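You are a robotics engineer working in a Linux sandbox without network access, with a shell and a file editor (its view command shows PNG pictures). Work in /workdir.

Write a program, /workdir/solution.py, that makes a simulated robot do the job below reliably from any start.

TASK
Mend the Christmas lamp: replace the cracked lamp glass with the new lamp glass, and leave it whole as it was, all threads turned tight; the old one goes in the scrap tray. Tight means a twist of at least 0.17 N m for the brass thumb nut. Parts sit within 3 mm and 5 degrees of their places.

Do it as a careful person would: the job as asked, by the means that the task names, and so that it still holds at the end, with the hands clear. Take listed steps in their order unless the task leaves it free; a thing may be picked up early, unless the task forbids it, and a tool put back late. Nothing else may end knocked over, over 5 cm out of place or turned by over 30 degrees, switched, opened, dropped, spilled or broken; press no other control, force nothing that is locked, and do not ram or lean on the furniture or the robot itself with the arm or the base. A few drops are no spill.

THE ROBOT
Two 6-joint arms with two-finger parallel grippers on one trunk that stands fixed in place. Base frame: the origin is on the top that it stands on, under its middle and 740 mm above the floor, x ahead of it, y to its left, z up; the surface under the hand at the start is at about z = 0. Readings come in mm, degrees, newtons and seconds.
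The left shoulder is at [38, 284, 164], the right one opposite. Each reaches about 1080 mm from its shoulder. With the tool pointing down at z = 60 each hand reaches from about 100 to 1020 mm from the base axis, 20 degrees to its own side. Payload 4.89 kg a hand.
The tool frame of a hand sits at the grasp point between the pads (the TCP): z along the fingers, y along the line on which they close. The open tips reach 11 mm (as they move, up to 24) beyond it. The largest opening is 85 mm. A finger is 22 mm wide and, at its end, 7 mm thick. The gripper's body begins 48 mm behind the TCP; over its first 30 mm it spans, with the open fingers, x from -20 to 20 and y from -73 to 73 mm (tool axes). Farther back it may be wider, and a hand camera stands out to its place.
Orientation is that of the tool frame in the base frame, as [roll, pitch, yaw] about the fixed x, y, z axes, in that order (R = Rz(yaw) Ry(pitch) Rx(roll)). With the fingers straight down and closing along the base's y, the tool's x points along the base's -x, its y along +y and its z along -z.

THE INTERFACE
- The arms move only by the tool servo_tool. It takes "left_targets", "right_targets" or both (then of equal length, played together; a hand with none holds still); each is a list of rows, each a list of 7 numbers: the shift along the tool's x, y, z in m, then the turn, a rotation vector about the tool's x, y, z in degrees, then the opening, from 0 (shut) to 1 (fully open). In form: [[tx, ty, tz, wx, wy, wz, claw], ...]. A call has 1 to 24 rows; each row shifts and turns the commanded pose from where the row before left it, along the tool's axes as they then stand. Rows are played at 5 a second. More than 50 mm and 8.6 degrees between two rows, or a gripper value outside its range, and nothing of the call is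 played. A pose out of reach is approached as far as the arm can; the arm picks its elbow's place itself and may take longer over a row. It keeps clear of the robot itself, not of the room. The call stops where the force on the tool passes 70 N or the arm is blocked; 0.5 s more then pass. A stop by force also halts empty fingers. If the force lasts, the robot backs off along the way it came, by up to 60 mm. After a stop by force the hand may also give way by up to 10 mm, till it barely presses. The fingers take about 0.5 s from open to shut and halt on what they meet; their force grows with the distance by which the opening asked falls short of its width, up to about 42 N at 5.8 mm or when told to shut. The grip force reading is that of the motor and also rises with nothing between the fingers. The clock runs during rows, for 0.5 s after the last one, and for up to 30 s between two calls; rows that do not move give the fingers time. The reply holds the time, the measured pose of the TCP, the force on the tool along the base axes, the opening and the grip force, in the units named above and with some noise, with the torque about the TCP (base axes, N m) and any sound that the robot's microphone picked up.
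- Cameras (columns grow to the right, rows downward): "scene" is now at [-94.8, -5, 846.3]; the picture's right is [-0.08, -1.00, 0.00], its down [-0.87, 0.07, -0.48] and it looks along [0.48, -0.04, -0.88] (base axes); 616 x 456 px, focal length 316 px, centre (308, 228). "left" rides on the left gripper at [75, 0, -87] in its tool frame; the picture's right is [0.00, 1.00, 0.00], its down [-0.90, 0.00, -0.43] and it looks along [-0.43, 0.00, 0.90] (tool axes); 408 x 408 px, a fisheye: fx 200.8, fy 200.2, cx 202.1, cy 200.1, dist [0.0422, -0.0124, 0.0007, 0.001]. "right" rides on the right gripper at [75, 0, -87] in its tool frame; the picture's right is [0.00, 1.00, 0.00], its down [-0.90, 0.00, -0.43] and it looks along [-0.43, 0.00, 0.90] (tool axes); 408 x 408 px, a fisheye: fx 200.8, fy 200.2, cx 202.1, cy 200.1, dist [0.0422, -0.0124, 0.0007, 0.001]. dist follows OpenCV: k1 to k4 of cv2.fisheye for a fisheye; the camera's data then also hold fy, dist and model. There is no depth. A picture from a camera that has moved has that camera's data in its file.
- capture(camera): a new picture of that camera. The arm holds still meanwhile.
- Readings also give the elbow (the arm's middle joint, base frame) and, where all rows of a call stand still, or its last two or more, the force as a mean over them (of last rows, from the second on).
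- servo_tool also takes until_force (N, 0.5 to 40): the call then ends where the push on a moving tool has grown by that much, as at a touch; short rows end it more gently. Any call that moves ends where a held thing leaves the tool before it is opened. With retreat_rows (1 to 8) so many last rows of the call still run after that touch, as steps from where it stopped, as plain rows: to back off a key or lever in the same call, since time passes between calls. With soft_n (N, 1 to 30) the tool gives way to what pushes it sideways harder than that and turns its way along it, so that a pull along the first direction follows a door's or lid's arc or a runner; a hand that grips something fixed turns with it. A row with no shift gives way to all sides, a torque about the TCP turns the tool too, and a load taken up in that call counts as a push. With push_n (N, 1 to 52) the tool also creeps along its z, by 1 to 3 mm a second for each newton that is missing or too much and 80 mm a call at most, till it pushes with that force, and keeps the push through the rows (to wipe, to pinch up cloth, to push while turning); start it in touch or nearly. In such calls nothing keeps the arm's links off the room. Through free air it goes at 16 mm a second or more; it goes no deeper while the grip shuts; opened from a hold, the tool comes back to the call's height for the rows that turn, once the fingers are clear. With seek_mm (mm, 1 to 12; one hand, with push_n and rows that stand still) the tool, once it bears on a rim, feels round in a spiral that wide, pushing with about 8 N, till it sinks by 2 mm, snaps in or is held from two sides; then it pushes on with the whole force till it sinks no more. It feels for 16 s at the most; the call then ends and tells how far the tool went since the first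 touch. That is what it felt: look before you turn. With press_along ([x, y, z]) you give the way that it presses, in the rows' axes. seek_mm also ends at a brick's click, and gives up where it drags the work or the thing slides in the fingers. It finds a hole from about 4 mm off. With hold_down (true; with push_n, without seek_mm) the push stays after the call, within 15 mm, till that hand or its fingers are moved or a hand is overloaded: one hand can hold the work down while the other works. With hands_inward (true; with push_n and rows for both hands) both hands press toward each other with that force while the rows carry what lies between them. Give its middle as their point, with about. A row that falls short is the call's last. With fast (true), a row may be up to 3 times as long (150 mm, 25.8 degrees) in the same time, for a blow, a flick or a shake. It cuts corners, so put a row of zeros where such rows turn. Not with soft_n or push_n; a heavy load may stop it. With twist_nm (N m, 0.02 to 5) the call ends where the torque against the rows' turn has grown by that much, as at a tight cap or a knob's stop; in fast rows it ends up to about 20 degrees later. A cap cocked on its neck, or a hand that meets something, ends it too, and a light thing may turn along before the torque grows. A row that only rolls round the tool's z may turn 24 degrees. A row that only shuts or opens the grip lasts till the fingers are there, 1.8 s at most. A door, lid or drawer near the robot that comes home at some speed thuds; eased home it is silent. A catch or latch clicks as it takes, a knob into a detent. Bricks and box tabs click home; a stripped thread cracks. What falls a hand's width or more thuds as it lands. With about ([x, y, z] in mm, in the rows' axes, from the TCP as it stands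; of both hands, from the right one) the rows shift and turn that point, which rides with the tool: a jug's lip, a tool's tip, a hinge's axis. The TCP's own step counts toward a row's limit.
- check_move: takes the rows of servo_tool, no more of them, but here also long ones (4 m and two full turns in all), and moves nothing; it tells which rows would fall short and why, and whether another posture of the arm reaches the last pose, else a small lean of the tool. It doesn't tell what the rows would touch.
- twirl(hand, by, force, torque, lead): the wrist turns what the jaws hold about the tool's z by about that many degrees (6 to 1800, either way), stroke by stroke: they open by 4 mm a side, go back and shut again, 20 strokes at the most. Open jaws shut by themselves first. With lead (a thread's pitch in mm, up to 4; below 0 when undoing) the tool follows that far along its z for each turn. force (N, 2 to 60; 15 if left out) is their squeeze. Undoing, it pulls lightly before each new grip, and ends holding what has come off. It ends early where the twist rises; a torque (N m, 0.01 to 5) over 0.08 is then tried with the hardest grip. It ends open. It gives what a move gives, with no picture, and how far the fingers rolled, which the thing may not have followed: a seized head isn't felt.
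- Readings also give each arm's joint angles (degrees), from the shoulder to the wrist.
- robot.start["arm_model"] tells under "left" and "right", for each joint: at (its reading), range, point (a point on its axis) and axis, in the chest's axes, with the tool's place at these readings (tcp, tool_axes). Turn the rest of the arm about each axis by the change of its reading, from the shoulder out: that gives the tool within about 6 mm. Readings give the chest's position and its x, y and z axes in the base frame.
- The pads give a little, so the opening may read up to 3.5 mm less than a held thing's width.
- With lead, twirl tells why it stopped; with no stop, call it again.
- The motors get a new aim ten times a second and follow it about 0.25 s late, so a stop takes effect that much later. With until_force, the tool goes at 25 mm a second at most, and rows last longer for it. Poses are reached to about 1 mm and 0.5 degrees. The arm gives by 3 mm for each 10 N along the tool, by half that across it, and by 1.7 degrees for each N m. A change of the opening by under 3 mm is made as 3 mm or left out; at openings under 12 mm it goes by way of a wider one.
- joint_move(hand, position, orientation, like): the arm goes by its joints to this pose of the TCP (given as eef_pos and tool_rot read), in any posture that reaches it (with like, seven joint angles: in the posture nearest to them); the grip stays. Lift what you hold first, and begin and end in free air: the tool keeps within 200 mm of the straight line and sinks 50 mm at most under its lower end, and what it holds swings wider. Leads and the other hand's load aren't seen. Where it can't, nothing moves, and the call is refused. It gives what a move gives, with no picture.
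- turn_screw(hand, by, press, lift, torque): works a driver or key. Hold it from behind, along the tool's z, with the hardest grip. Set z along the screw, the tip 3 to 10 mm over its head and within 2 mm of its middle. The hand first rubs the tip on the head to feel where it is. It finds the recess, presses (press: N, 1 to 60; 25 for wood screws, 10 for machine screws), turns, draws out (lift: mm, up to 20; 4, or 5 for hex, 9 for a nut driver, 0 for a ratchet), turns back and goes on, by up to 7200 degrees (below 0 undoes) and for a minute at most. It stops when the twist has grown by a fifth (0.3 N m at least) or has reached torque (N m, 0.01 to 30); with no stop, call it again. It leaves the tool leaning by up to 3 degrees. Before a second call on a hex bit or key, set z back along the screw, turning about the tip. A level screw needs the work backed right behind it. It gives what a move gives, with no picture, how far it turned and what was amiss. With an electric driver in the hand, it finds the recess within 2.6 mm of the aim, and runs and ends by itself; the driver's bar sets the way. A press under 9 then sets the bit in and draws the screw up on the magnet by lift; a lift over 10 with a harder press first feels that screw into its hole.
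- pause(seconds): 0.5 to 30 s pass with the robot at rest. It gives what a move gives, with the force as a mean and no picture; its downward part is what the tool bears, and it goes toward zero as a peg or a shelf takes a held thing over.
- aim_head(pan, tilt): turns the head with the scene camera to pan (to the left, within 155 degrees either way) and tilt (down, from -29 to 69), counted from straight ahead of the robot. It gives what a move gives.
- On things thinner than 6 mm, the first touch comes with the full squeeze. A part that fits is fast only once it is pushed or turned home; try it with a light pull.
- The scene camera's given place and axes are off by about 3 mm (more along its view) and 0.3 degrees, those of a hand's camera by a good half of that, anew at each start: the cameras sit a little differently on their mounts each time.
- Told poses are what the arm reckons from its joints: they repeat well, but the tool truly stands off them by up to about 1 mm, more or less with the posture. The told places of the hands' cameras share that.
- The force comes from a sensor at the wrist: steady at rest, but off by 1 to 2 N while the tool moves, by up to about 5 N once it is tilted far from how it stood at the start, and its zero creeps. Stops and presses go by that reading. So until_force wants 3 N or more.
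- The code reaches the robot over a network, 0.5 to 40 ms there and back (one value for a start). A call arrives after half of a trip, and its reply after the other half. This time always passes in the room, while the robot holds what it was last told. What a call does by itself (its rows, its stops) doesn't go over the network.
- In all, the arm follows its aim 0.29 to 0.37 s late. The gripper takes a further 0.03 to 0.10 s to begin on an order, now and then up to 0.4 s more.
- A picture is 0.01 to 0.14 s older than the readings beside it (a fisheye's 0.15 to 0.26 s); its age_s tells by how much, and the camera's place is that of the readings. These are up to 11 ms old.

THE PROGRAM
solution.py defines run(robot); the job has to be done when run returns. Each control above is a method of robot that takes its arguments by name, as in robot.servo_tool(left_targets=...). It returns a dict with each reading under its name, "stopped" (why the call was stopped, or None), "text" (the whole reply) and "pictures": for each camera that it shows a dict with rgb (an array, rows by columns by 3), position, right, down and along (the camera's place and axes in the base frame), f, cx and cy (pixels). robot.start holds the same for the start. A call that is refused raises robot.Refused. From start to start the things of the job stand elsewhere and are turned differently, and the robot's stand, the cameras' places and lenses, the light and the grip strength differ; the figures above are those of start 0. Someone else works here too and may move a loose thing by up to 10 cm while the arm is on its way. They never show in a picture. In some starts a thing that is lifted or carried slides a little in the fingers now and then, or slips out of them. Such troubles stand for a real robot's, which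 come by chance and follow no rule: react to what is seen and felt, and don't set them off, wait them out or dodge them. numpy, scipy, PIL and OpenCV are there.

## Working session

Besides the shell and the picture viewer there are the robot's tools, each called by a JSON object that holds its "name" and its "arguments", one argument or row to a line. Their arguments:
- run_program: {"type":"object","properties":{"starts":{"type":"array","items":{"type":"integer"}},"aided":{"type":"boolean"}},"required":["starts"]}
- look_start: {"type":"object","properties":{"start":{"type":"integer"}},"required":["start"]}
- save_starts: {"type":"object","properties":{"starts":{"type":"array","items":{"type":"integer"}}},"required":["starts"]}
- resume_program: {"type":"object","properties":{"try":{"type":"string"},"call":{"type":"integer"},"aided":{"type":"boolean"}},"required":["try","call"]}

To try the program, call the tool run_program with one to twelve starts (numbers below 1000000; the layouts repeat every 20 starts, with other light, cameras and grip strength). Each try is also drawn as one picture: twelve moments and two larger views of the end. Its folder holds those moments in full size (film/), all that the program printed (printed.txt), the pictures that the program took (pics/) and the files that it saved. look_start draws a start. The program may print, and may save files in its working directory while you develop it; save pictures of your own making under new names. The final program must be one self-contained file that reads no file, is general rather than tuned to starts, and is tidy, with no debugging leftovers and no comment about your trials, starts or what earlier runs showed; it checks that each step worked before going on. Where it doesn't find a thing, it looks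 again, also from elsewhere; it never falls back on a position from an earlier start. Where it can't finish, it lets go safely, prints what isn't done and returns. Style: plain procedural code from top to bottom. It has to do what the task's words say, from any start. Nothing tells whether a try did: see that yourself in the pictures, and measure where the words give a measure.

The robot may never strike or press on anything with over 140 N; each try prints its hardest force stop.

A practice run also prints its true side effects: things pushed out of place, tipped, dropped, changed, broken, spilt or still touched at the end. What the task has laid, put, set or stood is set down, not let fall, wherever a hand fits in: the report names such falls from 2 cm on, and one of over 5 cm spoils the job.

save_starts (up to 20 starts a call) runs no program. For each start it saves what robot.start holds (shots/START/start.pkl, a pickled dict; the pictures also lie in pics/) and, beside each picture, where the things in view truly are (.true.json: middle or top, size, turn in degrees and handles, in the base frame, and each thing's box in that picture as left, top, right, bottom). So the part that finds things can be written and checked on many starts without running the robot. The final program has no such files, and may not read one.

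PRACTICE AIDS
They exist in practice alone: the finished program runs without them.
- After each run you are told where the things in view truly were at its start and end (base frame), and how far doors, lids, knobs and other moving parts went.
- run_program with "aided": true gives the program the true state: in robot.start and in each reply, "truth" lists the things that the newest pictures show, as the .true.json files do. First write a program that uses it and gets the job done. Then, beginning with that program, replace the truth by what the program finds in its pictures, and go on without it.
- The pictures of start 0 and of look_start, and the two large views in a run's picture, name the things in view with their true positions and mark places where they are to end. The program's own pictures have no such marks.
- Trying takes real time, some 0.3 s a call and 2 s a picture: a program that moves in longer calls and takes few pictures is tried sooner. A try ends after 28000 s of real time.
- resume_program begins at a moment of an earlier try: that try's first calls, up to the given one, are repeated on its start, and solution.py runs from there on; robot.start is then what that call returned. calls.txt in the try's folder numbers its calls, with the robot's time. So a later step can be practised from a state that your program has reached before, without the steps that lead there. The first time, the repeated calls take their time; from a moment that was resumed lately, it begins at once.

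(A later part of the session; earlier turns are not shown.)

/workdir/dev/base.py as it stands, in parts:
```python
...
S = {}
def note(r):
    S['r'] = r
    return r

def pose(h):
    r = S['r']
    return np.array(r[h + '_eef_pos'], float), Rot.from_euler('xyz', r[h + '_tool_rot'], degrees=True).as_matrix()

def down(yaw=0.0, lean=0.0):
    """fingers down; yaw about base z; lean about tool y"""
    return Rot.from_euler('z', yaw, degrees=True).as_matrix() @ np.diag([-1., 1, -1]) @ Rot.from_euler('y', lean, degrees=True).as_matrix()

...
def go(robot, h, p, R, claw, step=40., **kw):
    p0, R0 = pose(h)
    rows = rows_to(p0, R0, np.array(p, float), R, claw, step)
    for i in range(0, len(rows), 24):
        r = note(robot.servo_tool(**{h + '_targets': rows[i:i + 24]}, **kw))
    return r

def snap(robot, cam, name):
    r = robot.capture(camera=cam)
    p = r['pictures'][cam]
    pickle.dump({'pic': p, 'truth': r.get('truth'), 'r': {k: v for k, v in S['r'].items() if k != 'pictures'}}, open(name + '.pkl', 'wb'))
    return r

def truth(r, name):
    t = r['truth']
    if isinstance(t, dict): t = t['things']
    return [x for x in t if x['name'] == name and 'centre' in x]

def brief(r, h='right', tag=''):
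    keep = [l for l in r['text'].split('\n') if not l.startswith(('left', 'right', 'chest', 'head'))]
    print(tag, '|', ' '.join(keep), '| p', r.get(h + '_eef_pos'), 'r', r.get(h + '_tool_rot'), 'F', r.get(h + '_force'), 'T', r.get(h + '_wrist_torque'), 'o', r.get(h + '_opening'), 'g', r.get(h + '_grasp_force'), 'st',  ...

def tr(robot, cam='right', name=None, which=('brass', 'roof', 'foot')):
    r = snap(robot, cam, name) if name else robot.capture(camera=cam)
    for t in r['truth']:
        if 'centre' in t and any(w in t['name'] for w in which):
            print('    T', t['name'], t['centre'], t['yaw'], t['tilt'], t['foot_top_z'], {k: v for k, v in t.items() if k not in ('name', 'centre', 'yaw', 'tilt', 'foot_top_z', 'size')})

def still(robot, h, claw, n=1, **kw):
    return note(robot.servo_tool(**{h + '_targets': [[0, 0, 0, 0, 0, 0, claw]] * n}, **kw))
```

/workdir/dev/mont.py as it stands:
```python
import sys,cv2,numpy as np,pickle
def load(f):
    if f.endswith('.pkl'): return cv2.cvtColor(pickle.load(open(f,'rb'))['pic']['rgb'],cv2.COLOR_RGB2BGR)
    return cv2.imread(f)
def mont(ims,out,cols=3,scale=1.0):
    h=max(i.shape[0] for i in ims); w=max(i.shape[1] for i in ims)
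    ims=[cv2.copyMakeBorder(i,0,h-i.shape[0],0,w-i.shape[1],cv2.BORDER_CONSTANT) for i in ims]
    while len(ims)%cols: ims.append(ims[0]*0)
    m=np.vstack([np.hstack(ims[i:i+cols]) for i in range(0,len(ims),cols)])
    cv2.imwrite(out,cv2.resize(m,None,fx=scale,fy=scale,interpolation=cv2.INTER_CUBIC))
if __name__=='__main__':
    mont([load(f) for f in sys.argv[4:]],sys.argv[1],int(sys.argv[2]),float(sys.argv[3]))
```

```bash
cd /workdir; ls runs; cat runs/005_start0/printed.txt;  cat runs/*_start1/printed.txt
```

```text
002_start0
003_start0
004_start0
005_start0
005_start1
go | clock: 4.6 | p [314.5, -69.9, 219.8] r [180.0, -0.3, -90.3] F [-0.5, -0.1, -0.4] T [0.06, -0.08, 0.02] o 38.5 g 0.0 st None
 [0, 0.0002, 0, 0, 0, 0] 5.5 [314.4, -70.0, 219.8] [-180.0, -0.1, -89.8] [36.0, -8.2, 0.0, 116.4, 108.2, 90.1, -54.2]
 [0, 0.0002, 0, 0, 0, 0] 6.5 [314.4, -70.0, 219.8] [-180.0, -0.2, -89.8] [36.0, -8.2, 0.0, 116.4, 108.2, 90.2, -54.2]
 [0, 0.0002, 0, 0, 0, 0] 7.4 [314.4, -70.0, 219.8] [-180.0, -0.2, -89.8] [36.0, -8.2, 0.0, 116.4, 108.2, 90.2, -54.2]
 [0, 0.0002, 0, 0, 0, 0] 8.3 [314.4, -70.0, 219.8] [-180.0, -0.2, -89.8] [36.0, -8.2, 0.0, 116.4, 108.2, 90.2, -54.2]
 [0, 0.0002, 0, 0, 0, 0] 9.2 [314.4, -70.0, 219.8] [-180.0, -0.2, -89.8] [36.0, -8.2, 0.0, 116.4, 108.2, 90.2, -54.2]
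 [0, 0.0002, 0, 0, 0, 0] 10.1 [313.3, -70.2, 219.9] [-180.0, -0.2, -89.8] [36.1, -8.3, 0.0, 116.5, 108.2, 90.2, -54.1]
 [0, -0.0002, 0, 0, 0, 0] 11.0 [313.3, -70.2, 219.9] [-180.0, -0.2, -89.8] [36.1, -8.3, 0.0, 116.5, 108.2, 90.1, -54.1]
 [0, -0.0002, 0, 0, 0, 0] 11.9 [313.3, -70.2, 219.9] [-180.0, -0.2, -89.8] [36.1, -8.3, 0.0, 116.5, 108.2, 90.2, -54.1]
 [0, -0.0002, 0, 0, 0, 0] 12.8 [314.6, -70.2, 219.5] [-180.0, -0.2, -89.8] [36.0, -8.2, 0.0, 116.4, 108.2, 90.1, -54.2]
 [0, -0.0002, 0, 0, 0, 0] 13.7 [314.6, -70.2, 219.5] [-180.0, -0.2, -89.8] [36.0, -8.2, 0.0, 116.4, 108.2, 90.2, -54.2]
 [0, -0.0002, 0, 0, 0, 0] 14.7 [314.6, -70.2, 219.5] [-180.0, -0.2, -89.8] [36.0, -8.2, 0.0, 116.4, 108.2, 90.2, -54.2]
 [0, -0.0002, 0, 0, 0, 0] 15.6 [314.6, -70.2, 219.5] [-180.0, -0.2, -89.8] [36.0, -8.2, 0.0, 116.5, 108.2, 90.2, -54.2]
 [0, 0.001, 0, 0, 0, 0] 16.5 [314.6, -70.2, 219.5] [-180.0, -0.2, -89.8] [36.0, -8.2, 0.0, 116.4, 108.2, 90.2, -54.2]
 [0, -0.001, 0, 0, 0, 0] 17.4 [314.6, -70.2, 219.5] [-180.0, -0.2, -89.8] [36.0, -8.2, 0.0, 116.5, 108.2, 90.1, -54.2]
 [0, 0.001, 0, 0, 0, 0] 18.3 [314.6, -70.2, 219.5] [-180.0, -0.2, -89.8] [36.0, -8.2, 0.0, 116.4, 108.2, 90.2, -54.2]
 [0, -0.001, 0, 0, 0, 0] 19.2 [314.6, -70.2, 219.5] [-180.0, -0.2, -89.8] [36.0, -8.2, 0.0, 116.4, 108.2, 90.2, -54.2]
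 [0, 0.001, 0, 0, 0, 0] 20.1 [314.6, -70.2, 219.5] [-180.0, -0.2, -89.8] [36.0, -8.2, 0.0, 116.5, 108.2, 90.2, -54.2]
 [0, -0.001, 0, 0, 0, 0] 21.0 [314.6, -70.2, 219.5] [-180.0, -0.2, -89.8] [36.0, -8.2, 0.0, 116.4, 108.2, 90.2, -54.2]
 [0, 0, 0.005, 0, 0, 0] 21.9 [314.3, -70.1, 215.1] [-179.9, -0.1, -89.8] [36.0, -8.0, 0.0, 117.0, 109.0, 90.2, -54.2]
 [0, 0, -0.005, 0, 0, 0] 22.9 [314.5, -70.1, 220.1] [-180.0, -0.2, -89.8] [36.0, -8.2, 0.0, 116.4, 108.1, 90.1, -54.2]
 [0, 0, 0.005, 0, 0, 0] 23.8 [314.4, -70.1, 215.0] [-179.9, -0.1, -89.8] [36.0, -7.9, 0.0, 117.0, 109.0, 90.2, -54.2]
 [0, 0, -0.005, 0, 0, 0] 24.7 [314.5, -70.3, 219.9] [-180.0, -0.2, -89.8] [36.0, -8.2, 0.0, 116.4, 108.1, 90.1, -54.2]
 [0, 0, 0.005, 0, 0, 0] 25.6 [314.3, -70.1, 214.9] [-179.9, -0.1, -89.8] [36.0, -7.9, 0.0, 117.0, 109.0, 90.2, -54.2]
 [0, 0, -0.005, 0, 0, 0] 26.5 [314.3, -70.2, 219.9] [-180.0, -0.2, -89.8] [36.0, -8.2, 0.0, 116.4, 108.2, 90.1, -54.2]
 [0, 0, 0.001, 0, 0, 0] 27.4 [314.3, -70.1, 218.9] [-180.0, -0.2, -89.8] [36.0, -8.2, 0.0, 116.5, 108.3, 90.2, -54.2]
 [0, 0, 0.001, 0, 0, 0] 28.3 [314.5, -70.2, 217.9] [-179.9, -0.1, -89.8] [36.0, -8.1, 0.0, 116.7, 108.5, 90.2, -54.2]
 [0, 0, 0.001, 0, 0, 0] 29.2 [314.6, -70.2, 216.9] [-179.9, -0.1, -89.8] [36.0, -8.1, 0.0, 116.8, 108.7, 90.2, -54.2]
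 [0, 0, 0.001, 0, 0, 0] 30.2 [314.4, -70.2, 215.8] [-179.9, -0.1, -89.8] [36.0, -8.0, 0.0, 116.9, 108.8, 90.2, -54.2]
 [0, 0, 0, 0, 0, 24] 31.5 [314.3, -70.2, 215.7] [-179.9, -0.2, -162.2] [36.0, -7.9, 0.0, 116.8, 108.6, 90.1, 18.2]
 [0, 0, 0, 0, 0, -24] 32.8 [314.3, -70.2, 216.3] [180.0, -0.1, -90.1] [36.0, -8.0, 0.0, 116.9, 108.8, 90.1, -53.9]
 [0, 0, 0, 0, 0, 24] 34.1 [314.3, -70.2, 216.3] [-179.8, -0.2, -162.0] [36.0, -8.0, 0.0, 116.7, 108.6, 90.1, 18.0]
 [0, 0, 0, 0, 0, -24] 35.4 [314.4, -70.2, 216.2] [-179.9, -0.1, -90.1] [36.0, -8.1, 0.0, 116.9, 108.8, 90.1, -53.9]
real 26.786845445632935
 [0, 0, 0.0001, 0, 0, 24] 36.3 [314.3, -70.2, 216.2] [-179.9, -0.1, -113.9] [36.0, -8.0, 0.0, 116.9, 108.8, 90.1, -30.1]
 [0, 0, 0.001, 0, 0, -24] 37.2 [314.5, -70.3, 215.0] [-179.9, 0.0, -90.2] [36.0, -8.0, 0.0, 117.0, 109.1, 90.1, -53.9]
 [0.0005, 0, 0.0001, 0, 0, 24] 38.1 [314.4, -70.9, 215.1] [-179.9, -0.1, -114.0] [35.9, -8.1, 0.0, 117.1, 109.0, 90.1, -30.1]
refused row 1 steps farther than a row can; nothing moved
real pic 0.7907276153564453
go | clock: 4.9 | p [314.9, -70.9, 219.5] r [179.8, -0.3, -90.0] F [0.5, -1.0, 0.0] T [0.15, 0.06, -0.01] o 38.0 g 0.1 st None
 [0, 0.0002, 0, 0, 0, 0] 5.8 [315.2, -70.9, 219.8] [179.8, -0.2, -90.0] [35.8, -8.1, 0.0, 116.3, 107.9, 90.0, -54.2]
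 [0, 0.0002, 0, 0, 0, 0] 6.7 [315.2, -70.9, 219.8] [179.8, -0.2, -90.0] [35.8, -8.1, 0.0, 116.3, 107.9, 90.0, -54.2]
 [0, 0.0002, 0, 0, 0, 0] 7.6 [315.2, -70.9, 219.8] [179.8, -0.2, -90.0] [35.8, -8.1, 0.0, 116.3, 107.9, 90.0, -54.2]
 [0, 0.0002, 0, 0, 0, 0] 8.5 [315.2, -70.9, 219.8] [179.8, -0.2, -90.0] [35.8, -8.1, 0.0, 116.3, 107.9, 90.0, -54.2]
 [0, 0.0002, 0, 0, 0, 0] 9.4 [313.9, -71.2, 219.9] [179.8, -0.2, -90.0] [35.9, -8.2, 0.0, 116.4, 107.9, 90.0, -54.1]
 [0, 0.0002, 0, 0, 0, 0] 10.3 [313.9, -71.2, 219.9] [179.8, -0.2, -90.0] [35.9, -8.2, 0.0, 116.4, 107.9, 90.0, -54.1]
 [0, -0.0002, 0, 0, 0, 0] 11.2 [313.9, -71.2, 219.9] [179.8, -0.2, -90.0] [35.9, -8.2, 0.0, 116.4, 107.9, 90.0, -54.1]
 [0, -0.0002, 0, 0, 0, 0] 12.1 [313.9, -71.2, 219.9] [179.8, -0.2, -90.0] [35.9, -8.2, 0.0, 116.4, 107.9, 90.0, -54.1]
 [0, -0.0002, 0, 0, 0, 0] 13.0 [315.3, -70.9, 219.7] [179.8, -0.2, -90.0] [35.8, -8.1, 0.0, 116.3, 107.9, 90.0, -54.2]
 [0, -0.0002, 0, 0, 0, 0] 13.9 [315.3, -70.9, 219.7] [179.8, -0.2, -90.0] [35.8, -8.1, 0.0, 116.3, 107.9, 90.0, -54.2]
 [0, -0.0002, 0, 0, 0, 0] 14.8 [315.3, -70.9, 219.7] [179.8, -0.2, -90.0] [35.8, -8.1, 0.0, 116.3, 107.9, 90.0, -54.2]
 [0, -0.0002, 0, 0, 0, 0] 15.7 [315.3, -70.9, 219.7] [179.8, -0.2, -90.0] [35.8, -8.1, 0.0, 116.3, 107.9, 90.0, -54.2]
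 [0, 0.001, 0, 0, 0, 0] 16.6 [314.0, -71.2, 219.8] [179.8, -0.2, -90.0] [35.9, -8.2, 0.0, 116.4, 107.9, 90.0, -54.1]
 [0, -0.001, 0, 0, 0, 0] 17.4 [314.9, -71.0, 219.7] [179.8, -0.2, -90.0] [35.8, -8.1, 0.0, 116.3, 107.9, 90.0, -54.2]
 [0, 0.001, 0, 0, 0, 0] 18.4 [314.9, -71.0, 219.7] [179.8, -0.2, -90.0] [35.8, -8.1, 0.0, 116.3, 107.9, 90.0, -54.2]
 [0, -0.001, 0, 0, 0, 0] 19.2 [314.9, -71.0, 219.7] [179.8, -0.2, -90.0] [35.8, -8.1, 0.0, 116.3, 107.9, 90.0, -54.2]
 [0, 0.001, 0, 0, 0, 0] 20.1 [314.9, -71.0, 219.7] [179.8, -0.2, -90.0] [35.8, -8.1, 0.0, 116.3, 107.9, 90.0, -54.2]
 [0, -0.001, 0, 0, 0, 0] 21.0 [314.9, -71.0, 219.7] [179.8, -0.2, -90.0] [35.8, -8.1, 0.0, 116.3, 107.9, 90.0, -54.2]
 [0, 0, 0.005, 0, 0, 0] 21.9 [314.9, -70.8, 214.8] [179.8, -0.2, -90.0] [35.8, -7.9, 0.0, 116.9, 108.7, 90.0, -54.2]
 [0, 0, -0.005, 0, 0, 0] 22.8 [314.9, -70.8, 219.8] [179.8, -0.2, -90.0] [35.8, -8.1, 0.0, 116.3, 107.9, 90.0, -54.2]
 [0, 0, 0.005, 0, 0, 0] 23.7 [315.1, -70.8, 214.6] [179.8, -0.2, -90.0] [35.8, -7.9, 0.0, 116.9, 108.7, 90.0, -54.2]
 [0, 0, -0.005, 0, 0, 0] 24.6 [314.9, -70.8, 219.7] [179.8, -0.2, -90.0] [35.8, -8.1, 0.0, 116.3, 107.9, 90.0, -54.2]
 [0, 0, 0.005, 0, 0, 0] 25.5 [315.0, -70.8, 214.7] [179.8, -0.2, -90.0] [35.8, -7.9, 0.0, 116.9, 108.7, 90.0, -54.2]
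 [0, 0, -0.005, 0, 0, 0] 26.4 [314.9, -71.0, 219.7] [179.8, -0.2, -90.0] [35.8, -8.1, 0.0, 116.4, 107.9, 90.0, -54.2]
 [0, 0, 0.001, 0, 0, 0] 27.3 [314.8, -70.9, 218.5] [179.8, -0.2, -90.0] [35.8, -8.1, 0.0, 116.5, 108.1, 90.0, -54.2]
 [0, 0, 0.001, 0, 0, 0] 28.2 [314.9, -70.8, 217.5] [179.8, -0.2, -90.0] [35.8, -8.0, 0.0, 116.6, 108.3, 90.0, -54.2]
 [0, 0, 0.001, 0, 0, 0] 29.1 [314.8, -71.1, 216.5] [179.8, -0.2, -90.0] [35.8, -8.0, 0.0, 116.7, 108.4, 90.0, -54.2]
 [0, 0, 0.001, 0, 0, 0] 30.0 [315.1, -70.8, 215.3] [179.8, -0.2, -90.0] [35.8, -7.9, 0.0, 116.8, 108.6, 90.0, -54.2]
 [0, 0, 0, 0, 0, 24] 31.3 [315.0, -70.8, 215.2] [-179.8, -0.3, -162.1] [35.9, -7.9, 0.0, 116.8, 108.6, 90.1, 18.0]
 [0, 0, 0, 0, 0, -24] 32.7 [315.1, -70.7, 215.1] [-179.9, -0.3, -90.0] [36.0, -8.0, 0.0, 116.9, 108.9, 90.3, -54.0]
 [0, 0, 0, 0, 0, 24] 34.1 [315.1, -70.7, 215.0] [-179.8, -0.2, -162.1] [35.9, -7.9, 0.0, 116.8, 108.6, 90.1, 18.0]
 [0, 0, 0, 0, 0, -24] 35.5 [315.2, -70.7, 215.0] [-179.9, -0.2, -90.0] [36.0, -8.0, 0.0, 117.0, 108.9, 90.3, -54.0]
real 26.61434555053711
 [0, 0, 0.0001, 0, 0, 24] 36.4 [315.2, -70.7, 215.0] [-179.9, -0.2, -114.0] [35.9, -7.9, 0.0, 116.9, 108.9, 90.2, -30.1]
 [0, 0, 0.001, 0, 0, -24] 37.3 [315.2, -70.9, 214.0] [-179.9, -0.2, -90.1] [35.9, -7.9, 0.0, 117.1, 109.1, 90.2, -54.0]
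 [0.0005, 0, 0.0001, 0, 0, 24] 38.2 [315.4, -71.9, 213.9] [-179.9, -0.2, -113.9] [35.8, -8.0, 0.0, 117.2, 109.1, 90.2, -30.2]
refused row 1 steps farther than a row can; nothing moved
real pic 0.7489199638366699
```

```bash
cd /workdir; cat >> dev/base.py <<'EOF'

def servo(robot, h, rows, **kw):
    return note(robot.servo_tool(**{h + '_targets': [[float(v) for v in r] for r in rows]}, **kw))

def roll(robot, h, deg, claw, dz=0., pre=0, **kw):
    n = int(np.ceil(abs(deg) / 24))
    rows = [[0, 0, 0, 0, 0, 0, claw]] * pre + [[0, 0, dz / 1000 / n, 0, 0, deg / n, claw]] * n
    return servo(robot, h, rows, **kw)

def j7(h): return S['r'][h + '_joint angles'][6]
def near(r, name, p):
    return min(truth(r, name), key=lambda t: np.linalg.norm(np.array(t['centre'])[:2] - np.array(p)[:2]))
def turn_to(robot, h, yaw, claw):
    want = S['r'][h + '_joint angles'][0] - yaw
    if abs(want - j7(h)) > 10: roll(robot, h, want - j7(h), claw)
EOF
cat dev/base.py > solution.py; cat >> solution.py <<'EOF'

def run(robot):
    import time
    note(robot.start)
    L = np.array(truth(robot.start, 'lamp roof')[0]['centre'])
    h = 'right'
    go(robot, h, [380, -250, 340], down(), 1)
    go(robot, 'left', [380, 300, 340], down(), 1)
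    OP, CL = 33 / 85, 21 / 85
    for k, sgn in enumerate((-1, 1)):
        go(robot, h, [L[0], L[1] + 50 * sgn, 200], down(0), OP)
        r = snap(robot, h, 'n%d_a' % k)
        N = np.array(near(r, 'brass thumb nut', [L[0], L[1] + 50 * sgn])['centre']); N[2] = 0
        go(robot, h, N + [0, 0, 170], down(0), OP)
        snap(robot, h, 'n%d_b' % k)
        roll(robot, h, 155 - j7(h), OP)
        snap(robot, h, 'n%d_c' % k)
        p, R = pose(h); R = down(np.degrees(np.arctan2(-R[0, 1], R[1, 1])))
        go(robot, h, N + [0, 0, 160], R, OP)
        r = go(robot, h, N + [0, 0, 149], R, OP); brief(r, h, 'at nut')
        t0 = time.time()
        for i in range(7):
            if i == 0:
                brief(still(robot, h, 0), h, 'grip')
                for q in range(4): brief(roll(robot, h, -3, 0), h, 'break')
                r = roll(robot, h, -300, CL, -.83, 1)
            else:
                r = roll(robot, h, -312, CL, -.87, 1)
            brief(r, h, 'stroke')
            if i < 6:
                r = roll(robot, h, 312, OP, 0, 1); brief(r, h, 'back')
            tr(robot, h, None, ('brass', 'foot'))
        print('real', time.time() - t0)
        r = roll(robot, h, -0.1, CL, 0, 1)
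        brief(roll(robot, h, 24, CL), h, 'x'); brief(roll(robot, h, -24, CL), h, 'x')
        r = servo(robot, h, [[0, 0, -.002, 0, 0, 0, CL]] * 3, until_force=3); brief(r, h, 'pull')
        tr(robot, h, 'n%d_d' % k, ('brass', 'foot'))
        if r['stopped']:
            servo(robot, h, [[0, 0, .002, 0, 0, 0, CL]])
            r = roll(robot, h, 200, OP, 0, 1); brief(r, h, 'back')
            r = roll(robot, h, -200, CL, -.5, 1); brief(r, h, 'stroke')
            r = servo(robot, h, [[0, 0, -.002, 0, 0, 0, CL]] * 3, until_force=3); brief(r, h, 'pull')
            tr(robot, h, None, ('brass', 'foot'))
        r = servo(robot, h, [[0, 0, -.02, 0, 0, 0, CL]] * 2); brief(r, h, 'lift')
        turn_to(robot, h, 0, CL)
        tr(robot, h, 'n%d_e' % k, ('brass', 'foot'))
        if k == 0:
            go(robot, h, [L[0], L[1], 300], down(0), CL)
            go(robot, 'left', [L[0], L[1] + 200, 300], down(-90, -55), 1)
            go(robot, 'left', [L[0], L[1] + 75, 275], down(-90, -65), 1)
            tr(robot, 'left', 'side_nut', ('brass',))
            go(robot, 'left', [L[0], L[1] + 250, 320], down(-90, -55), 1)
        P = np.array([L[0] + 130, L[1] - 60 + 70 * k, 0])
        go(robot, h, P + [0, 0, 200], down(0), CL)
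        go(robot, h, P + [0, 0, 50], down(0), CL)
        r = servo(robot, h, [[0, 0, .002, 0, 0, 0, CL]] * 10, until_force=3); brief(r, h, 'set')
        tr(robot, h, 'n%d_f' % k, ('brass',))
        still(robot, h, .5)
        go(robot, h, P + [0, 0, 70], down(0), .5)
        tr(robot, h, 'n%d_g' % k, ('brass',))
        go(robot, h, P + [0, 0, 200], down(0), .5)
EOF
```

```text
(no output)
```

{"name": "run_program", "arguments": {
  "starts": [0],
  "aided": true
}}

```text
start 0: the program ran to its end; ended at 165 s after 105 calls; force stops 0; side effects: none; picture: runs/006_start0/film.png
truly, at the start (base frame, mm): new lamp glass middle [347.0, 238.0, 52.0], turned -175.0 degrees; lamp roof middle [315.0, -20.0, 135.0], turned -90.0 degrees; brass thumb nut middle [315.0, 30.0, 128.0], turned -90.0 degrees; brass thumb nut middle [315.0, -70.0, 128.0], turned -90.0 degrees; cracked lamp glass middle [315.0, -20.0, 74.0], turned -90.0 degrees; scrap tray top [375.0, -240.0, 13.0], turned -90.0 degrees; scrap tray middle [375.0, -240.0, 19.0], turned -90.0 degrees; lamp leaflet middle [610.0, -20.0, 133.0], turned -90.0 degrees; lamp foot middle [315.0, -20.0, 70.0], turned -90.0 degrees; grey project board middle [345.0, -20.0, 5.0], turned -90.0 degrees
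truly, at the end (base frame, mm): new lamp glass middle [347.0, 238.0, 52.0], turned -175.0 degrees; lamp roof middle [316.0, -20.0, 136.0], turned -90.0 degrees; brass thumb nut middle [445.0, -10.0, 17.0], turned 81.0 degrees; brass thumb nut middle [446.0, -80.0, 17.0], turned 101.0 degrees; cracked lamp glass middle [316.0, -20.0, 74.0], turned -90.0 degrees; scrap tray top [375.0, -240.0, 13.0], turned -90.0 degrees; lamp leaflet middle [610.0, -20.0, 133.0], turned -90.0 degrees; lamp foot middle [315.0, -20.0, 70.0], turned -90.0 degrees; grey project board middle [345.0, -20.0, 5.0], turned -90.0 degrees; scrap tray middle [375.0, -240.0, 19.0], turned -90.0 degrees
4.0] {}
    T lamp foot [315.0, -20.0, 70.0] -90.0 0 [9.0, 131.0] {}
stroke | clock: 140.2 | p [314.8, 30.0, 156.4] r [179.8, 0.2, 22.4] F [0.2, -0.7, -0.2] T [0.11, 0.03, -0.04] o 24.5 g 19.6 st None
back | clock: 143.9 | p [315.3, 29.8, 156.5] r [-180.0, 0.2, 70.3] F [-0.1, -1.3, -0.6] T [0.17, -0.04, -0.02] o 33.5 g 0.0 st None
    T brass thumb nut [316.0, 30.0, 134.0] -26.0 0 [126.0, 141.0] {}
    T brass thumb nut [446.0, -80.0, 17.0] 101.0 0 [9.0, 24.0] {}
    T lamp foot [315.0, -20.0, 70.0] -90.0 0 [9.0, 131.0] {}
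stroke | clock: 147.7 | p [314.9, 30.0, 158.3] r [180.0, 0.0, 22.0] F [0.1, -0.5, -1.0] T [0.09, 0.02, -0.01] o 24.8 g 20.0 st None
    T brass thumb nut [316.0, 30.0, 135.0] -74.0 0 [128.0, 143.0] {}
    T brass thumb nut [446.0, -80.0, 17.0] 101.0 0 [9.0, 24.0] {}
    T lamp foot [315.0, -20.0, 70.0] -90.0 0 [9.0, 131.0] {}
real 138.93109393119812
x | clock: 149.7 | p [314.9, 29.8, 157.8] r [180.0, 0.0, -1.7] F [0.0, -0.2, -0.7] T [0.03, -0.01, -0.03] o 24.8 g 19.9 st None
x | clock: 150.6 | p [314.8, 29.9, 157.5] r [180.0, 0.0, 22.4] F [0.1, -0.3, 0.3] T [0.06, 0.02, 0.0] o 24.8 g 19.9 st None
pull | clock: 152.0 | p [315.2, 30.1, 163.5] r [180.0, 0.0, 22.4] F [-0.1, -0.2, -1.1] T [0.05, -0.01, -0.01] o 24.8 g 19.8 st None
    T brass thumb nut [316.0, 30.0, 140.0] -74.0 0 [133.0, 148.0] {}
    T brass thumb nut [446.0, -80.0, 17.0] 101.0 0 [9.0, 24.0] {}
    T lamp foot [315.0, -20.0, 70.0] -90.0 0 [9.0, 131.0] {}
lift | clock: 153.1 | p [315.0, 29.6, 203.8] r [180.0, 0.0, 22.3] F [0.0, -0.1, -1.1] T [-0.01, -0.02, -0.03] o 24.8 g 20.6 st None
    T brass thumb nut [316.0, 29.0, 181.0] 81.0 0 [173.0, 188.0] {}
    T brass thumb nut [446.0, -80.0, 17.0] 101.0 0 [9.0, 24.0] {}
    T lamp foot [315.0, -20.0, 70.0] -90.0 0 [9.0, 131.0] {}
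set | clock: 160.9 stopped in row 8 (right hand): the force on the tool changed by as much as was asked; the commanded pose now lies on the row's line, as far along as the tool got | p [444.9, -10.0, 39.1] r [-179.9, 0.0, -179.9] F [0.5, -0.3, 0.6] T [0.02, 0.04, -0.01] o 24.8 g 18.8 st stopped in row 8 (right hand): the force on the tool changed by as much as was asked; the commanded pose now lies on the row's line, as far along as the tool got
    T brass thumb nut [445.0, -10.0, 17.0] 81.0 0 [9.0, 24.0] {}
    T brass thumb nut [446.0, -80.0, 17.0] 101.0 0 [9.0, 24.0] {}
    T brass thumb nut [445.0, -10.0, 17.0] 81.0 0 [9.0, 24.0] {}
    T brass thumb nut [446.0, -80.0, 17.0] 101.0 0 [9.0, 24.0] {}
```

```bash
cd /workdir; cut -c1-260 runs/006_start0/printed.txt | head -75
```

```text
at nut | clock: 9.7 | p [314.3, -70.6, 148.7] r [179.7, -0.1, 60.8] F [-0.4, -0.3, -0.5] T [0.05, -0.06, 0.0] o 33.1 g 0.0 st None
grip | clock: 10.8 | p [314.1, -70.4, 148.8] r [179.7, -0.1, 60.9] F [-1.4, 0.3, 0.5] T [-0.01, -0.06, 0.03] o 24.8 g 41.7 st None
break | clock: 11.7 | p [314.2, -70.4, 148.8] r [179.7, -0.1, 63.6] F [-3.5, 0.6, 0.2] T [0.01, 0.0, -0.17] o 24.8 g 41.8 st None
break | clock: 12.7 | p [314.3, -70.4, 148.8] r [179.7, -0.1, 66.7] F [-0.6, -0.1, -0.5] T [0.14, 0.01, -0.13] o 24.8 g 41.4 st None
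break | clock: 13.6 | p [314.3, -70.4, 148.8] r [179.8, -0.1, 69.5] F [-0.8, 0.6, -0.6] T [0.0, -0.19, -0.08] o 24.8 g 41.7 st None
break | clock: 14.5 | p [314.3, -70.4, 148.8] r [179.8, -0.1, 72.6] F [0.1, 0.0, -0.4] T [0.09, 0.08, -0.07] o 24.8 g 42.5 st None
stroke | clock: 18.0 | p [314.0, -70.0, 149.4] r [-179.8, 0.1, 12.8] F [-3.3, 0.3, -2.1] T [0.05, -0.02, -0.05] o 24.8 g 22.3 st None
back | clock: 21.7 | p [314.5, -70.3, 149.5] r [179.9, -0.4, 60.8] F [-0.1, -0.4, 0.1] T [0.05, -0.02, -0.01] o 33.1 g 0.1 st None
    T brass thumb nut [315.0, 30.0, 128.0] -90.0 0 [121.0, 136.0] {}
    T brass thumb nut [315.0, -70.0, 129.0] -139.0 0 [122.0, 137.0] {}
    T lamp foot [315.0, -20.0, 70.0] -90.0 0 [9.0, 131.0] {}
stroke | clock: 25.5 | p [314.6, -70.0, 150.9] r [-179.7, -0.1, 12.9] F [0.0, 0.0, -1.5] T [0.01, -0.01, -0.04] o 24.5 g 18.8 st None
back | clock: 29.0 | p [314.7, -69.9, 151.1] r [179.6, -0.2, 60.8] F [-0.3, 0.1, -0.2] T [0.0, -0.06, -0.03] o 33.5 g 0.0 st None
    T brass thumb nut [315.0, 30.0, 128.0] -90.0 0 [121.0, 136.0] {}
    T brass thumb nut [315.0, -70.0, 130.0] 175.0 0 [123.0, 138.0] {}
    T lamp foot [315.0, -20.0, 70.0] -90.0 0 [9.0, 131.0] {}
stroke | clock: 32.7 | p [314.6, -69.9, 152.0] r [-179.8, -0.1, 12.6] F [0.2, -0.4, -1.1] T [0.11, -0.06, -0.05] o 24.8 g 19.7 st None
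back | clock: 36.4 | p [314.7, -69.9, 152.5] r [179.7, 0.0, 60.6] F [-0.5, -0.8, -0.4] T [0.11, -0.07, -0.01] o 32.8 g 0.1 st None
    T brass thumb nut [315.0, 30.0, 128.0] -90.0 0 [121.0, 136.0] {}
    T brass thumb nut [315.0, -70.0, 131.0] 126.0 0 [124.0, 139.0] {}
    T lamp foot [315.0, -20.0, 70.0] -90.0 0 [9.0, 131.0] {}
stroke | clock: 40.2 | p [314.7, -70.1, 153.3] r [-179.7, -0.1, 12.7] F [-0.2, -0.2, 0.0] T [0.02, -0.04, -0.04] o 24.8 g 19.7 st None
back | clock: 44.1 | p [314.7, -70.1, 153.7] r [179.9, -0.4, 60.9] F [0.2, -0.2, 0.2] T [0.03, 0.04, 0.01] o 33.1 g 0.0 st None
    T brass thumb nut [315.0, 30.0, 128.0] -90.0 0 [121.0, 136.0] {}
    T brass thumb nut [315.0, -70.0, 132.0] 78.0 0 [124.0, 139.0] {}
    T lamp foot [315.0, -20.0, 70.0] -90.0 0 [9.0, 131.0] {}
stroke | clock: 48.0 | p [314.8, -70.1, 154.8] r [-179.8, -0.1, 12.8] F [-0.2, -0.5, -0.8] T [0.03, -0.04, -0.03] o 24.5 g 20.0 st None
back | clock: 51.7 | p [314.8, -70.1, 155.2] r [179.7, 0.0, 60.7] F [-0.3, 0.1, 0.0] T [-0.03, -0.04, 0.01] o 33.5 g 0.0 st None
    T brass thumb nut [315.0, 30.0, 128.0] -90.0 0 [121.0, 136.0] {}
    T brass thumb nut [315.0, -70.0, 133.0] 29.0 0 [125.0, 140.0] {}
    T lamp foot [315.0, -20.0, 70.0] -90.0 0 [9.0, 131.0] {}
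stroke | clock: 55.4 | p [314.6, -69.8, 156.0] r [-179.9, -0.3, 12.6] F [-0.7, -0.3, -0.4] T [0.01, -0.05, -0.02] o 24.8 g 20.4 st None
back | clock: 59.1 | p [314.6, -69.9, 156.1] r [179.7, -0.3, 60.8] F [0.5, 0.3, 0.1] T [-0.04, 0.09, -0.02] o 33.1 g 0.1 st None
    T brass thumb nut [315.0, 30.0, 128.0] -90.0 0 [121.0, 136.0] {}
    T brass thumb nut [315.0, -70.0, 134.0] -20.0 0 [126.0, 141.0] {}
    T lamp foot [315.0, -20.0, 70.0] -90.0 0 [9.0, 131.0] {}
stroke | clock: 62.9 | p [314.8, -70.3, 158.4] r [-179.8, 0.0, 12.9] F [-0.1, -0.4, -0.9] T [0.07, -0.03, -0.01] o 24.5 g 19.3 st None
    T brass thumb nut [315.0, 30.0, 128.0] -90.0 0 [121.0, 136.0] {}
    T brass thumb nut [315.0, -70.0, 135.0] -66.0 0 [128.0, 143.0] {}
    T lamp foot [315.0, -20.0, 70.0] -90.0 0 [9.0, 131.0] {}
real 124.20831179618835
x | clock: 64.9 | p [314.8, -70.4, 158.0] r [-179.8, 0.0, -11.0] F [-0.1, 0.1, -0.8] T [-0.02, -0.03, 0.01] o 24.5 g 19.4 st None
x | clock: 65.9 | p [314.7, -69.8, 157.4] r [-179.8, 0.0, 13.0] F [-0.2, 0.0, -0.2] T [0.01, -0.03, -0.02] o 24.5 g 19.6 st None
pull | clock: 67.2 | p [314.9, -70.4, 163.7] r [-179.8, -0.1, 13.0] F [-0.4, -0.7, -1.1] T [0.1, -0.05, -0.02] o 24.5 g 19.7 st None
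    T brass thumb nut [315.0, 30.0, 128.0] -90.0 0 [121.0, 136.0] {}
    T brass thumb nut [315.0, -71.0, 141.0] -66.0 0 [133.0, 148.0] {}
    T lamp foot [315.0, -20.0, 70.0] -90.0 0 [9.0, 131.0] {}
lift | clock: 68.3 | p [314.8, -70.8, 203.4] r [-179.8, 0.0, 13.0] F [-0.1, -0.3, -0.7] T [0.04, -0.04, -0.01] o 24.5 g 19.3 st None
    T brass thumb nut [315.0, 30.0, 128.0] -90.0 0 [121.0, 136.0] {}
    T brass thumb nut [315.0, -71.0, 181.0] 101.0 1 [173.0, 188.0] {}
    T lamp foot [315.0, -20.0, 70.0] -90.0 0 [9.0, 131.0] {}
    T brass thumb nut [315.0, 30.0, 128.0] -90.0 0 [121.0, 136.0] {}
    T brass thumb nut [315.0, -20.0, 277.0] 101.0 0 [270.0, 285.0] {}
set | clock: 84.3 stopped in row 8 (right hand): the force on the tool changed by as much as was asked; the commanded pose now lies on the row's line, as far along as the tool got | p [445.0, -79.8, 39.0] r [-179.7, -0.1, -180.0] F [-0.2, -0.3, 0.6] T [0.07, -
    T brass thumb nut [315.0, 30.0, 128.0] -90.0 0 [121.0, 136.0] {}
    T brass thumb nut [446.0, -80.0, 17.0] 101.0 0 [9.0, 24.0] {}
    T brass thumb nut [315.0, 30.0, 128.0] -90.0 0 [121.0, 136.0] {}
    T brass thumb nut [446.0, -80.0, 17.0] 101.0 0 [9.0, 24.0] {}
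at nut | clock: 94.3 | p [314.9, 29.1, 149.4] r [-180.0, 0.0, 70.1] F [0.0, -0.5, 0.4] T [0.07, 0.0, 0.0] o 32.8 g 0.1 st None
grip | clock: 95.4 | p [314.5, 29.3, 149.3] r [180.0, 0.0, 70.2] F [-1.1, 0.4, 0.5] T [0.04, 0.08, 0.02] o 24.5 g 42.2 st None
break | clock: 96.3 | p [314.7, 29.5, 149.3] r [-179.8, 0.0, 73.2] F [-3.7, 0.6, 1.3] T [0.03, 0.02, -0.1] o 24.5 g 41.9 st None
break | clock: 97.3 | p [314.8, 29.4, 149.3] r [-179.6, -0.1, 76.1] F [-3.6, 3.8, -0.1] T [-0.01, 0.03, -0.17] o 24.1 g 41.8 st None
break | clock: 98.2 | p [314.8, 29.4, 149.3] r [-179.6, -0.1, 79.0] F [-3.9, 0.5, 1.0] T [0.04, 0.0, -0.13] o 24.1 g 42.1 st None
break | clock: 99.1 | p [314.8, 29.4, 149.3] r [-179.6, -0.1, 82.1] F [-4.1, 0.4, 0.6] T [0.05, -0.1, -0.11] o 24.1 g 42.2 st None
stroke | clock: 102.7 | p [314.8, 29.8, 149.9] r [-179.9, 0.4, 22.1] F [-2.6, 1.1, -0.4] T [0.1, -0.1, -0.03] o 24.1 g 21.9 st None
back | clock: 106.4 | p [315.8, 29.7, 149.6] r [-179.6, 0.2, 70.5] F [-0.4, -1.0, -0.2] T [0.14, -0.05, -0.01] o 33.5 g 0.1 st None
    T brass thumb nut [315.0, 30.0, 129.0] -142.0 0 [122.0, 137.0] {}
    T brass thumb nut [446.0, -80.0, 17.0] 101.0 0 [9.0, 24.0] {}
    T lamp foot [315.0, -20.0, 70.0] -90.0 0 [9.0, 131.0] {}
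stroke | clock: 110.2 | p [315.1, 30.0, 150.7] r [180.0, 0.4, 22.1] F [0.3, 0.8, -0.4] T [0.02, -0.03, -0.02] o 24.8 g 20.2 st None
back | clock: 113.9 | p [315.0, 29.7, 151.5] r [-179.9, 0.0, 70.4] F [0.2, 0.1, 0.1] T [-0.03, 0.02, 0.0] o 33.1 g 0.1 st None
    T brass thumb nut [316.0, 30.0, 130.0] 169.0 0 [123.0, 138.0] {}
    T brass thumb nut [446.0, -80.0, 17.0] 101.0 0 [9.0, 24.0] {}
    T lamp foot [315.0, -20.0, 70.0] -90.0 0 [9.0, 131.0] {}
stroke | clock: 117.6 | p [315.0, 29.7, 152.4] r [-179.9, 0.4, 22.1] F [-2.9, 0.1, 0.1] T [0.06, -0.07, -0.03] o 24.8 g 19.7 st None
```

```bash
cd /workdir; cat dev/base.py > solution.py; cat >> solution.py <<'EOF'

def run(robot):
    h = 'right'
    note(robot.pause(seconds=.5))
    L = np.array([315.5, -20, 0])
    W = ('roof', 'foot', 'glass')
    go(robot, h, L + [0, 0, 230], down(0), .5); snap(robot, h, 'r_a')
    go(robot, h, L + [0, 0, 195], down(0), .5); snap(robot, h, 'r_b')
    r = go(robot, h, L + [0, 0, 163], down(0), .5); brief(r, h, 'at knob'); snap(robot, h, 'r_c')
    brief(still(robot, h, 0, 3), h, 'grip'); snap(robot, h, 'r_d')
    r = servo(robot, h, [[0, 0, -.002, 0, 0, 0, 0]] * 10 + [[0, 0, 0, 0, 0, 0, 0]] * 3); brief(r, h, 'lift'); tr(robot, h, 'r_e', W)
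    go(robot, h, L + [0, 0, 300], down(0), 0); tr(robot, h, 'r_f', W)
    go(robot, 'left', [L[0], L[1] + 250, 320], down(-90, -55), 1)
    go(robot, 'left', [L[0], L[1] + 130, 255], down(-90, -70), 1)
    tr(robot, 'left', 'side_roof', W)
    go(robot, 'left', [L[0], L[1] + 160, 165], down(-90, -45), 1)
    tr(robot, 'left', 'side_post', W)
    go(robot, 'left', [L[0], L[1] + 330, 330], down(-90, -25), 1)
    P = L + [-95, -160, 0]
    go(robot, h, P + [0, 0, 250], down(0), 0)
    go(robot, h, P + [0, 0, 68], down(0), 0)
    r = servo(robot, h, [[0, 0, .002, 0, 0, 0, 0]] * 12, until_force=4); brief(r, h, 'set'); tr(robot, h, 'r_g', W)
    still(robot, h, .6)
    go(robot, h, P + [0, 0, 95], down(0), .6); tr(robot, h, 'r_h', W)
    go(robot, h, P + [0, 0, 230], down(0), 1)
    go(robot, h, L + [0, 0, 230], down(0), 1); snap(robot, h, 'g_a')
    go(robot, h, L + [0, 0, 170], down(0), 1); snap(robot, h, 'g_b')
    go(robot, h, L + [0, 0, 170], down(90), 1); snap(robot, h, 'g_c')
    r = go(robot, h, L + [0, 0, 112], down(90), 1); brief(r, h, 'at glass'); snap(robot, h, 'g_d')
    brief(still(robot, h, 52 / 85, 3), h, 'grip'); snap(robot, h, 'g_e')
    r = servo(robot, h, [[0, 0, -.002, 0, 0, 0, 52 / 85]] * 10 + [[0, 0, 0, 0, 0, 0, 52 / 85]] * 3); brief(r, h, 'lift'); tr(robot, h, 'g_f', W)
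    go(robot, h, L + [0, 0, 240], down(90), 52 / 85); tr(robot, h, 'g_g', W)
    T = np.array([375, -240, 0])
    go(robot, h, T + [0, 0, 240], down(90), 52 / 85); tr(robot, h, 'g_h', W)
    go(robot, h, T + [0, 0, 105], down(90), 52 / 85)
    r = servo(robot, h, [[0, 0, .002, 0, 0, 0, 52 / 85]] * 12, until_force=4); brief(r, h, 'set'); tr(robot, h, 'g_i', W)
    still(robot, h, 1)
    go(robot, h, T + [0, 0, 230], down(90), 1); tr(robot, h, 'g_j', W)
    go(robot, h, L + [0, 0, 230], down(90), 1); snap(robot, h, 'f_a')
    go(robot, h, L + [0, 0, 160], down(90), 1); snap(robot, h, 'f_b')
    go(robot, h, L + [0, 0, 170], down(0), 1); snap(robot, h, 'f_c')
    go(robot, h, L + [-100, 0, 170], down(0), 1)
    go(robot, h, L + [-70, 0, 70], down(0, -30), 1); snap(robot, h, 'f_d')
    go(robot, h, L + [-100, 0, 230], down(0), 1); snap(robot, h, 'f_e')
EOF
```

```text
(no output)
```

{"name": "resume_program", "arguments": {
  "try": "006_start0",
  "call": 105,
  "aided": true
}}

```text
start 0: the program ran to its end; ended at 223 s after 60 calls; force stops 0; side effects: none; picture: runs/007_start0/film.png
truly, at the start (base frame, mm): new lamp glass middle [347.0, 238.0, 52.0], turned -175.0 degrees; lamp roof middle [315.0, -20.0, 135.0], turned -90.0 degrees; brass thumb nut middle [315.0, 30.0, 128.0], turned -90.0 degrees; brass thumb nut middle [315.0, -70.0, 128.0], turned -90.0 degrees; cracked lamp glass middle [315.0, -20.0, 74.0], turned -90.0 degrees; scrap tray top [375.0, -240.0, 13.0], turned -90.0 degrees; scrap tray middle [375.0, -240.0, 19.0], turned -90.0 degrees; lamp leaflet middle [610.0, -20.0, 133.0], turned -90.0 degrees; lamp foot middle [315.0, -20.0, 70.0], turned -90.0 degrees; grey project board middle [345.0, -20.0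, 5.0], turned -90.0 degrees
truly, at the end (base frame, mm): new lamp glass middle [347.0, 238.0, 52.0], turned -175.0 degrees; lamp roof middle [222.0, -179.0, 29.0], turned -90.0 degrees; brass thumb nut middle [445.0, -10.0, 17.0], turned 81.0 degrees; brass thumb nut middle [446.0, -80.0, 17.0], turned 101.0 degrees; cracked lamp glass middle [376.0, -241.0, 56.0], turned -90.0 degrees; scrap tray top [375.0, -240.0, 13.0], turned -90.0 degrees; lamp foot middle [315.0, -20.0, 70.0], turned -90.0 degrees; grey project board middle [345.0, -20.0, 5.0], turned -90.0 degrees; scrap tray middle [375.0, -240.0, 19.0], turned -90.0 degrees; lamp leaflet middle [610.0, -20.0, 133.0], turned -90.0 degrees
] -90.0 0 [31.0, 116.0] {}
    T lamp foot [315.0, -20.0, 70.0] -90.0 0 [9.0, 131.0] {}
    T new lamp glass [347.0, 238.0, 52.0] -175.0 0 [9.0, 94.0] {}
    T lamp roof [222.0, -179.0, 29.0] -90.0 0 [9.0, 48.0] {}
    T cracked lamp glass [316.0, -20.0, 74.0] -90.0 0 [31.0, 116.0] {}
    T lamp foot [315.0, -20.0, 70.0] -90.0 0 [9.0, 131.0] {}
at glass | clock: 197.9 | p [316.3, -19.6, 112.1] r [-179.9, 0.1, -89.9] F [-0.8, -0.3, 0.4] T [0.03, -0.15, -0.01] o 85.3 g 0.1 st None
grip | clock: 199.4 | p [316.2, -19.8, 112.1] r [-179.8, 0.1, -89.9] F [-0.6, -0.4, 0.4] T [0.06, -0.1, 0.0] o 56.2 g 24.0 st None
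lift | clock: 202.8 | p [315.8, -19.8, 132.0] r [-179.9, 0.1, -89.9] F [0.0, -0.5, -1.4] T [0.06, -0.02, -0.05] o 56.2 g 23.5 st None
    T new lamp glass [347.0, 238.0, 52.0] -175.0 0 [9.0, 94.0] {}
    T lamp roof [222.0, -179.0, 29.0] -90.0 0 [9.0, 48.0] {}
    T cracked lamp glass [316.0, -21.0, 94.0] -90.0 0 [51.0, 136.0] {}
    T lamp foot [315.0, -20.0, 70.0] -90.0 0 [9.0, 131.0] {}
    T new lamp glass [347.0, 238.0, 52.0] -175.0 0 [9.0, 94.0] {}
    T lamp roof [222.0, -179.0, 29.0] -90.0 0 [9.0, 48.0] {}
    T cracked lamp glass [316.0, -21.0, 202.0] -91.0 0 [159.0, 245.0] {}
    T lamp foot [315.0, -20.0, 70.0] -90.0 0 [9.0, 131.0] {}
    T new lamp glass [347.0, 238.0, 52.0] -175.0 0 [9.0, 94.0] {}
    T lamp roof [222.0, -179.0, 29.0] -90.0 0 [9.0, 48.0] {}
    T cracked lamp glass [376.0, -241.0, 201.0] -90.0 0 [158.0, 244.0] {}
    T lamp foot [315.0, -20.0, 70.0] -90.0 0 [9.0, 131.0] {}
set | clock: 209.8 stopped in row 8 (right hand): the force on the tool changed by as much as was asked; the commanded pose now lies on the row's line, as far along as the tool got | p [375.6, -239.6, 94.2] r [180.0, 0.2, -89.8] F [-0.4, -0.7, 0.7] T [0.09, -0.14, -0.01] o 56.2 g 24.3 st stopped in row 8 (right hand): the force on the tool changed by as much as was asked; the commanded pose now lies on the row's line, as far along as the tool got
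    T new lamp glass [347.0, 238.0, 52.0] -175.0 0 [9.0, 94.0] {}
    T lamp roof [222.0, -179.0, 29.0] -90.0 0 [9.0, 48.0] {}
    T cracked lamp glass [376.0, -241.0, 56.0] -90.0 0 [13.0, 98.0] {}
    T lamp foot [315.0, -20.0, 70.0] -90.0 0 [9.0, 131.0] {}
    T new lamp glass [347.0, 238.0, 52.0] -175.0 0 [9.0, 94.0] {}
    T lamp roof [222.0, -179.0, 29.0] -90.0 0 [9.0, 48.0] {}
    T cracked lamp glass [376.0, -241.0, 56.0] -90.0 0 [13.0, 98.0] {}
    T lamp foot [315.0, -20.0, 70.0] -90.0 0 [9.0, 131.0] {}
```

```bash
cd /workdir; grep -v "new lamp" runs/007_start0/printed.txt | cut -c1-330 | sed 's/stopped in row.*got |/STOP |/' ; R=runs/007_start0; python3 dev/mont.py pics/v1.png 3 1.5 runs/006_start0/side_nut.pkl $R/side_roof.pkl $R/side_post.pkl $R/r_b.pkl $R/r_f.pkl $R/r_h.pkl;  python3 dev/mont.py pics/v2.png 3 1.5 $R/g_b.pkl $R/g_c.pkl $R/g_g.pkl $R/f_b.pkl $R/f_c.pkl $R/f_d.pkl
```

```text
at knob | clock: 169.0 | p [315.7, -19.3, 162.4] r [179.9, 0.1, -180.0] F [-0.1, -0.1, 0.3] T [0.01, -0.04, 0.0] o 42.8 g 0.1 st None
grip | clock: 170.5 | p [315.6, -19.4, 162.3] r [179.9, 0.2, -180.0] F [-0.3, 0.3, 0.4] T [-0.06, -0.02, 0.0] o 22.0 g 41.5 st None
lift | clock: 173.9 | p [315.9, -19.6, 182.6] r [179.9, 0.2, -180.0] F [-0.1, -0.1, -1.6] T [0.0, -0.04, -0.04] o 22.0 g 41.6 st None
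    T lamp roof [316.0, -20.0, 156.0] -90.0 0 [136.0, 175.0] {}
    T cracked lamp glass [316.0, -20.0, 74.0] -90.0 0 [31.0, 116.0] {}
    T lamp foot [315.0, -20.0, 70.0] -90.0 0 [9.0, 131.0] {}
    T lamp roof [316.0, -21.0, 273.0] -90.0 0 [253.0, 293.0] {}
    T cracked lamp glass [316.0, -20.0, 74.0] -90.0 0 [31.0, 116.0] {}
    T lamp foot [315.0, -20.0, 70.0] -90.0 0 [9.0, 131.0] {}
    T lamp roof [316.0, -21.0, 273.0] -90.0 0 [253.0, 293.0] {}
    T cracked lamp glass [316.0, -20.0, 74.0] -90.0 0 [31.0, 116.0] {}
    T lamp foot [315.0, -20.0, 70.0] -90.0 0 [9.0, 131.0] {}
    T lamp roof [316.0, -21.0, 273.0] -90.0 0 [253.0, 293.0] {}
    T cracked lamp glass [316.0, -20.0, 74.0] -90.0 0 [31.0, 116.0] {}
    T lamp foot [315.0, -20.0, 70.0] -90.0 0 [9.0, 131.0] {}
set | clock: 187.1 STOP | p [222.0, -179.0, 55.3] r [179.8, 0.0, 180.0] F [-0.1, -1.1, 1.1] T [0.17, 0.0, 0.0] o 22.0 g 41.7 st stopped in row 9 (right hand): the force on t
    T lamp roof [222.0, -179.0, 29.0] -90.0 0 [9.0, 48.0] {}
    T cracked lamp glass [316.0, -20.0, 74.0] -90.0 0 [31.0, 116.0] {}
    T lamp foot [315.0, -20.0, 70.0] -90.0 0 [9.0, 131.0] {}
    T lamp roof [222.0, -179.0, 29.0] -90.0 0 [9.0, 48.0] {}
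    T cracked lamp glass [316.0, -20.0, 74.0] -90.0 0 [31.0, 116.0] {}
    T lamp foot [315.0, -20.0, 70.0] -90.0 0 [9.0, 131.0] {}
at glass | clock: 197.9 | p [316.3, -19.6, 112.1] r [-179.9, 0.1, -89.9] F [-0.8, -0.3, 0.4] T [0.03, -0.15, -0.01] o 85.3 g 0.1 st None
grip | clock: 199.4 | p [316.2, -19.8, 112.1] r [-179.8, 0.1, -89.9] F [-0.6, -0.4, 0.4] T [0.06, -0.1, 0.0] o 56.2 g 24.0 st None
lift | clock: 202.8 | p [315.8, -19.8, 132.0] r [-179.9, 0.1, -89.9] F [0.0, -0.5, -1.4] T [0.06, -0.02, -0.05] o 56.2 g 23.5 st None
    T lamp roof [222.0, -179.0, 29.0] -90.0 0 [9.0, 48.0] {}
    T cracked lamp glass [316.0, -21.0, 94.0] -90.0 0 [51.0, 136.0] {}
    T lamp foot [315.0, -20.0, 70.0] -90.0 0 [9.0, 131.0] {}
    T lamp roof [222.0, -179.0, 29.0] -90.0 0 [9.0, 48.0] {}
    T cracked lamp glass [316.0, -21.0, 202.0] -91.0 0 [159.0, 245.0] {}
    T lamp foot [315.0, -20.0, 70.0] -90.0 0 [9.0, 131.0] {}
    T lamp roof [222.0, -179.0, 29.0] -90.0 0 [9.0, 48.0] {}
    T cracked lamp glass [376.0, -241.0, 201.0] -90.0 0 [158.0, 244.0] {}
    T lamp foot [315.0, -20.0, 70.0] -90.0 0 [9.0, 131.0] {}
set | clock: 209.8 STOP | p [375.6, -239.6, 94.2] r [180.0, 0.2, -89.8] F [-0.4, -0.7, 0.7] T [0.09, -0.14, -0.01] o 56.2 g 24.3 st stopped in row 8 (right hand): the force 
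    T lamp roof [222.0, -179.0, 29.0] -90.0 0 [9.0, 48.0] {}
    T cracked lamp glass [376.0, -241.0, 56.0] -90.0 0 [13.0, 98.0] {}
    T lamp foot [315.0, -20.0, 70.0] -90.0 0 [9.0, 131.0] {}
    T lamp roof [222.0, -179.0, 29.0] -90.0 0 [9.0, 48.0] {}
    T cracked lamp glass [376.0, -241.0, 56.0] -90.0 0 [13.0, 98.0] {}
    T lamp foot [315.0, -20.0, 70.0] -90.0 0 [9.0, 131.0] {}
```

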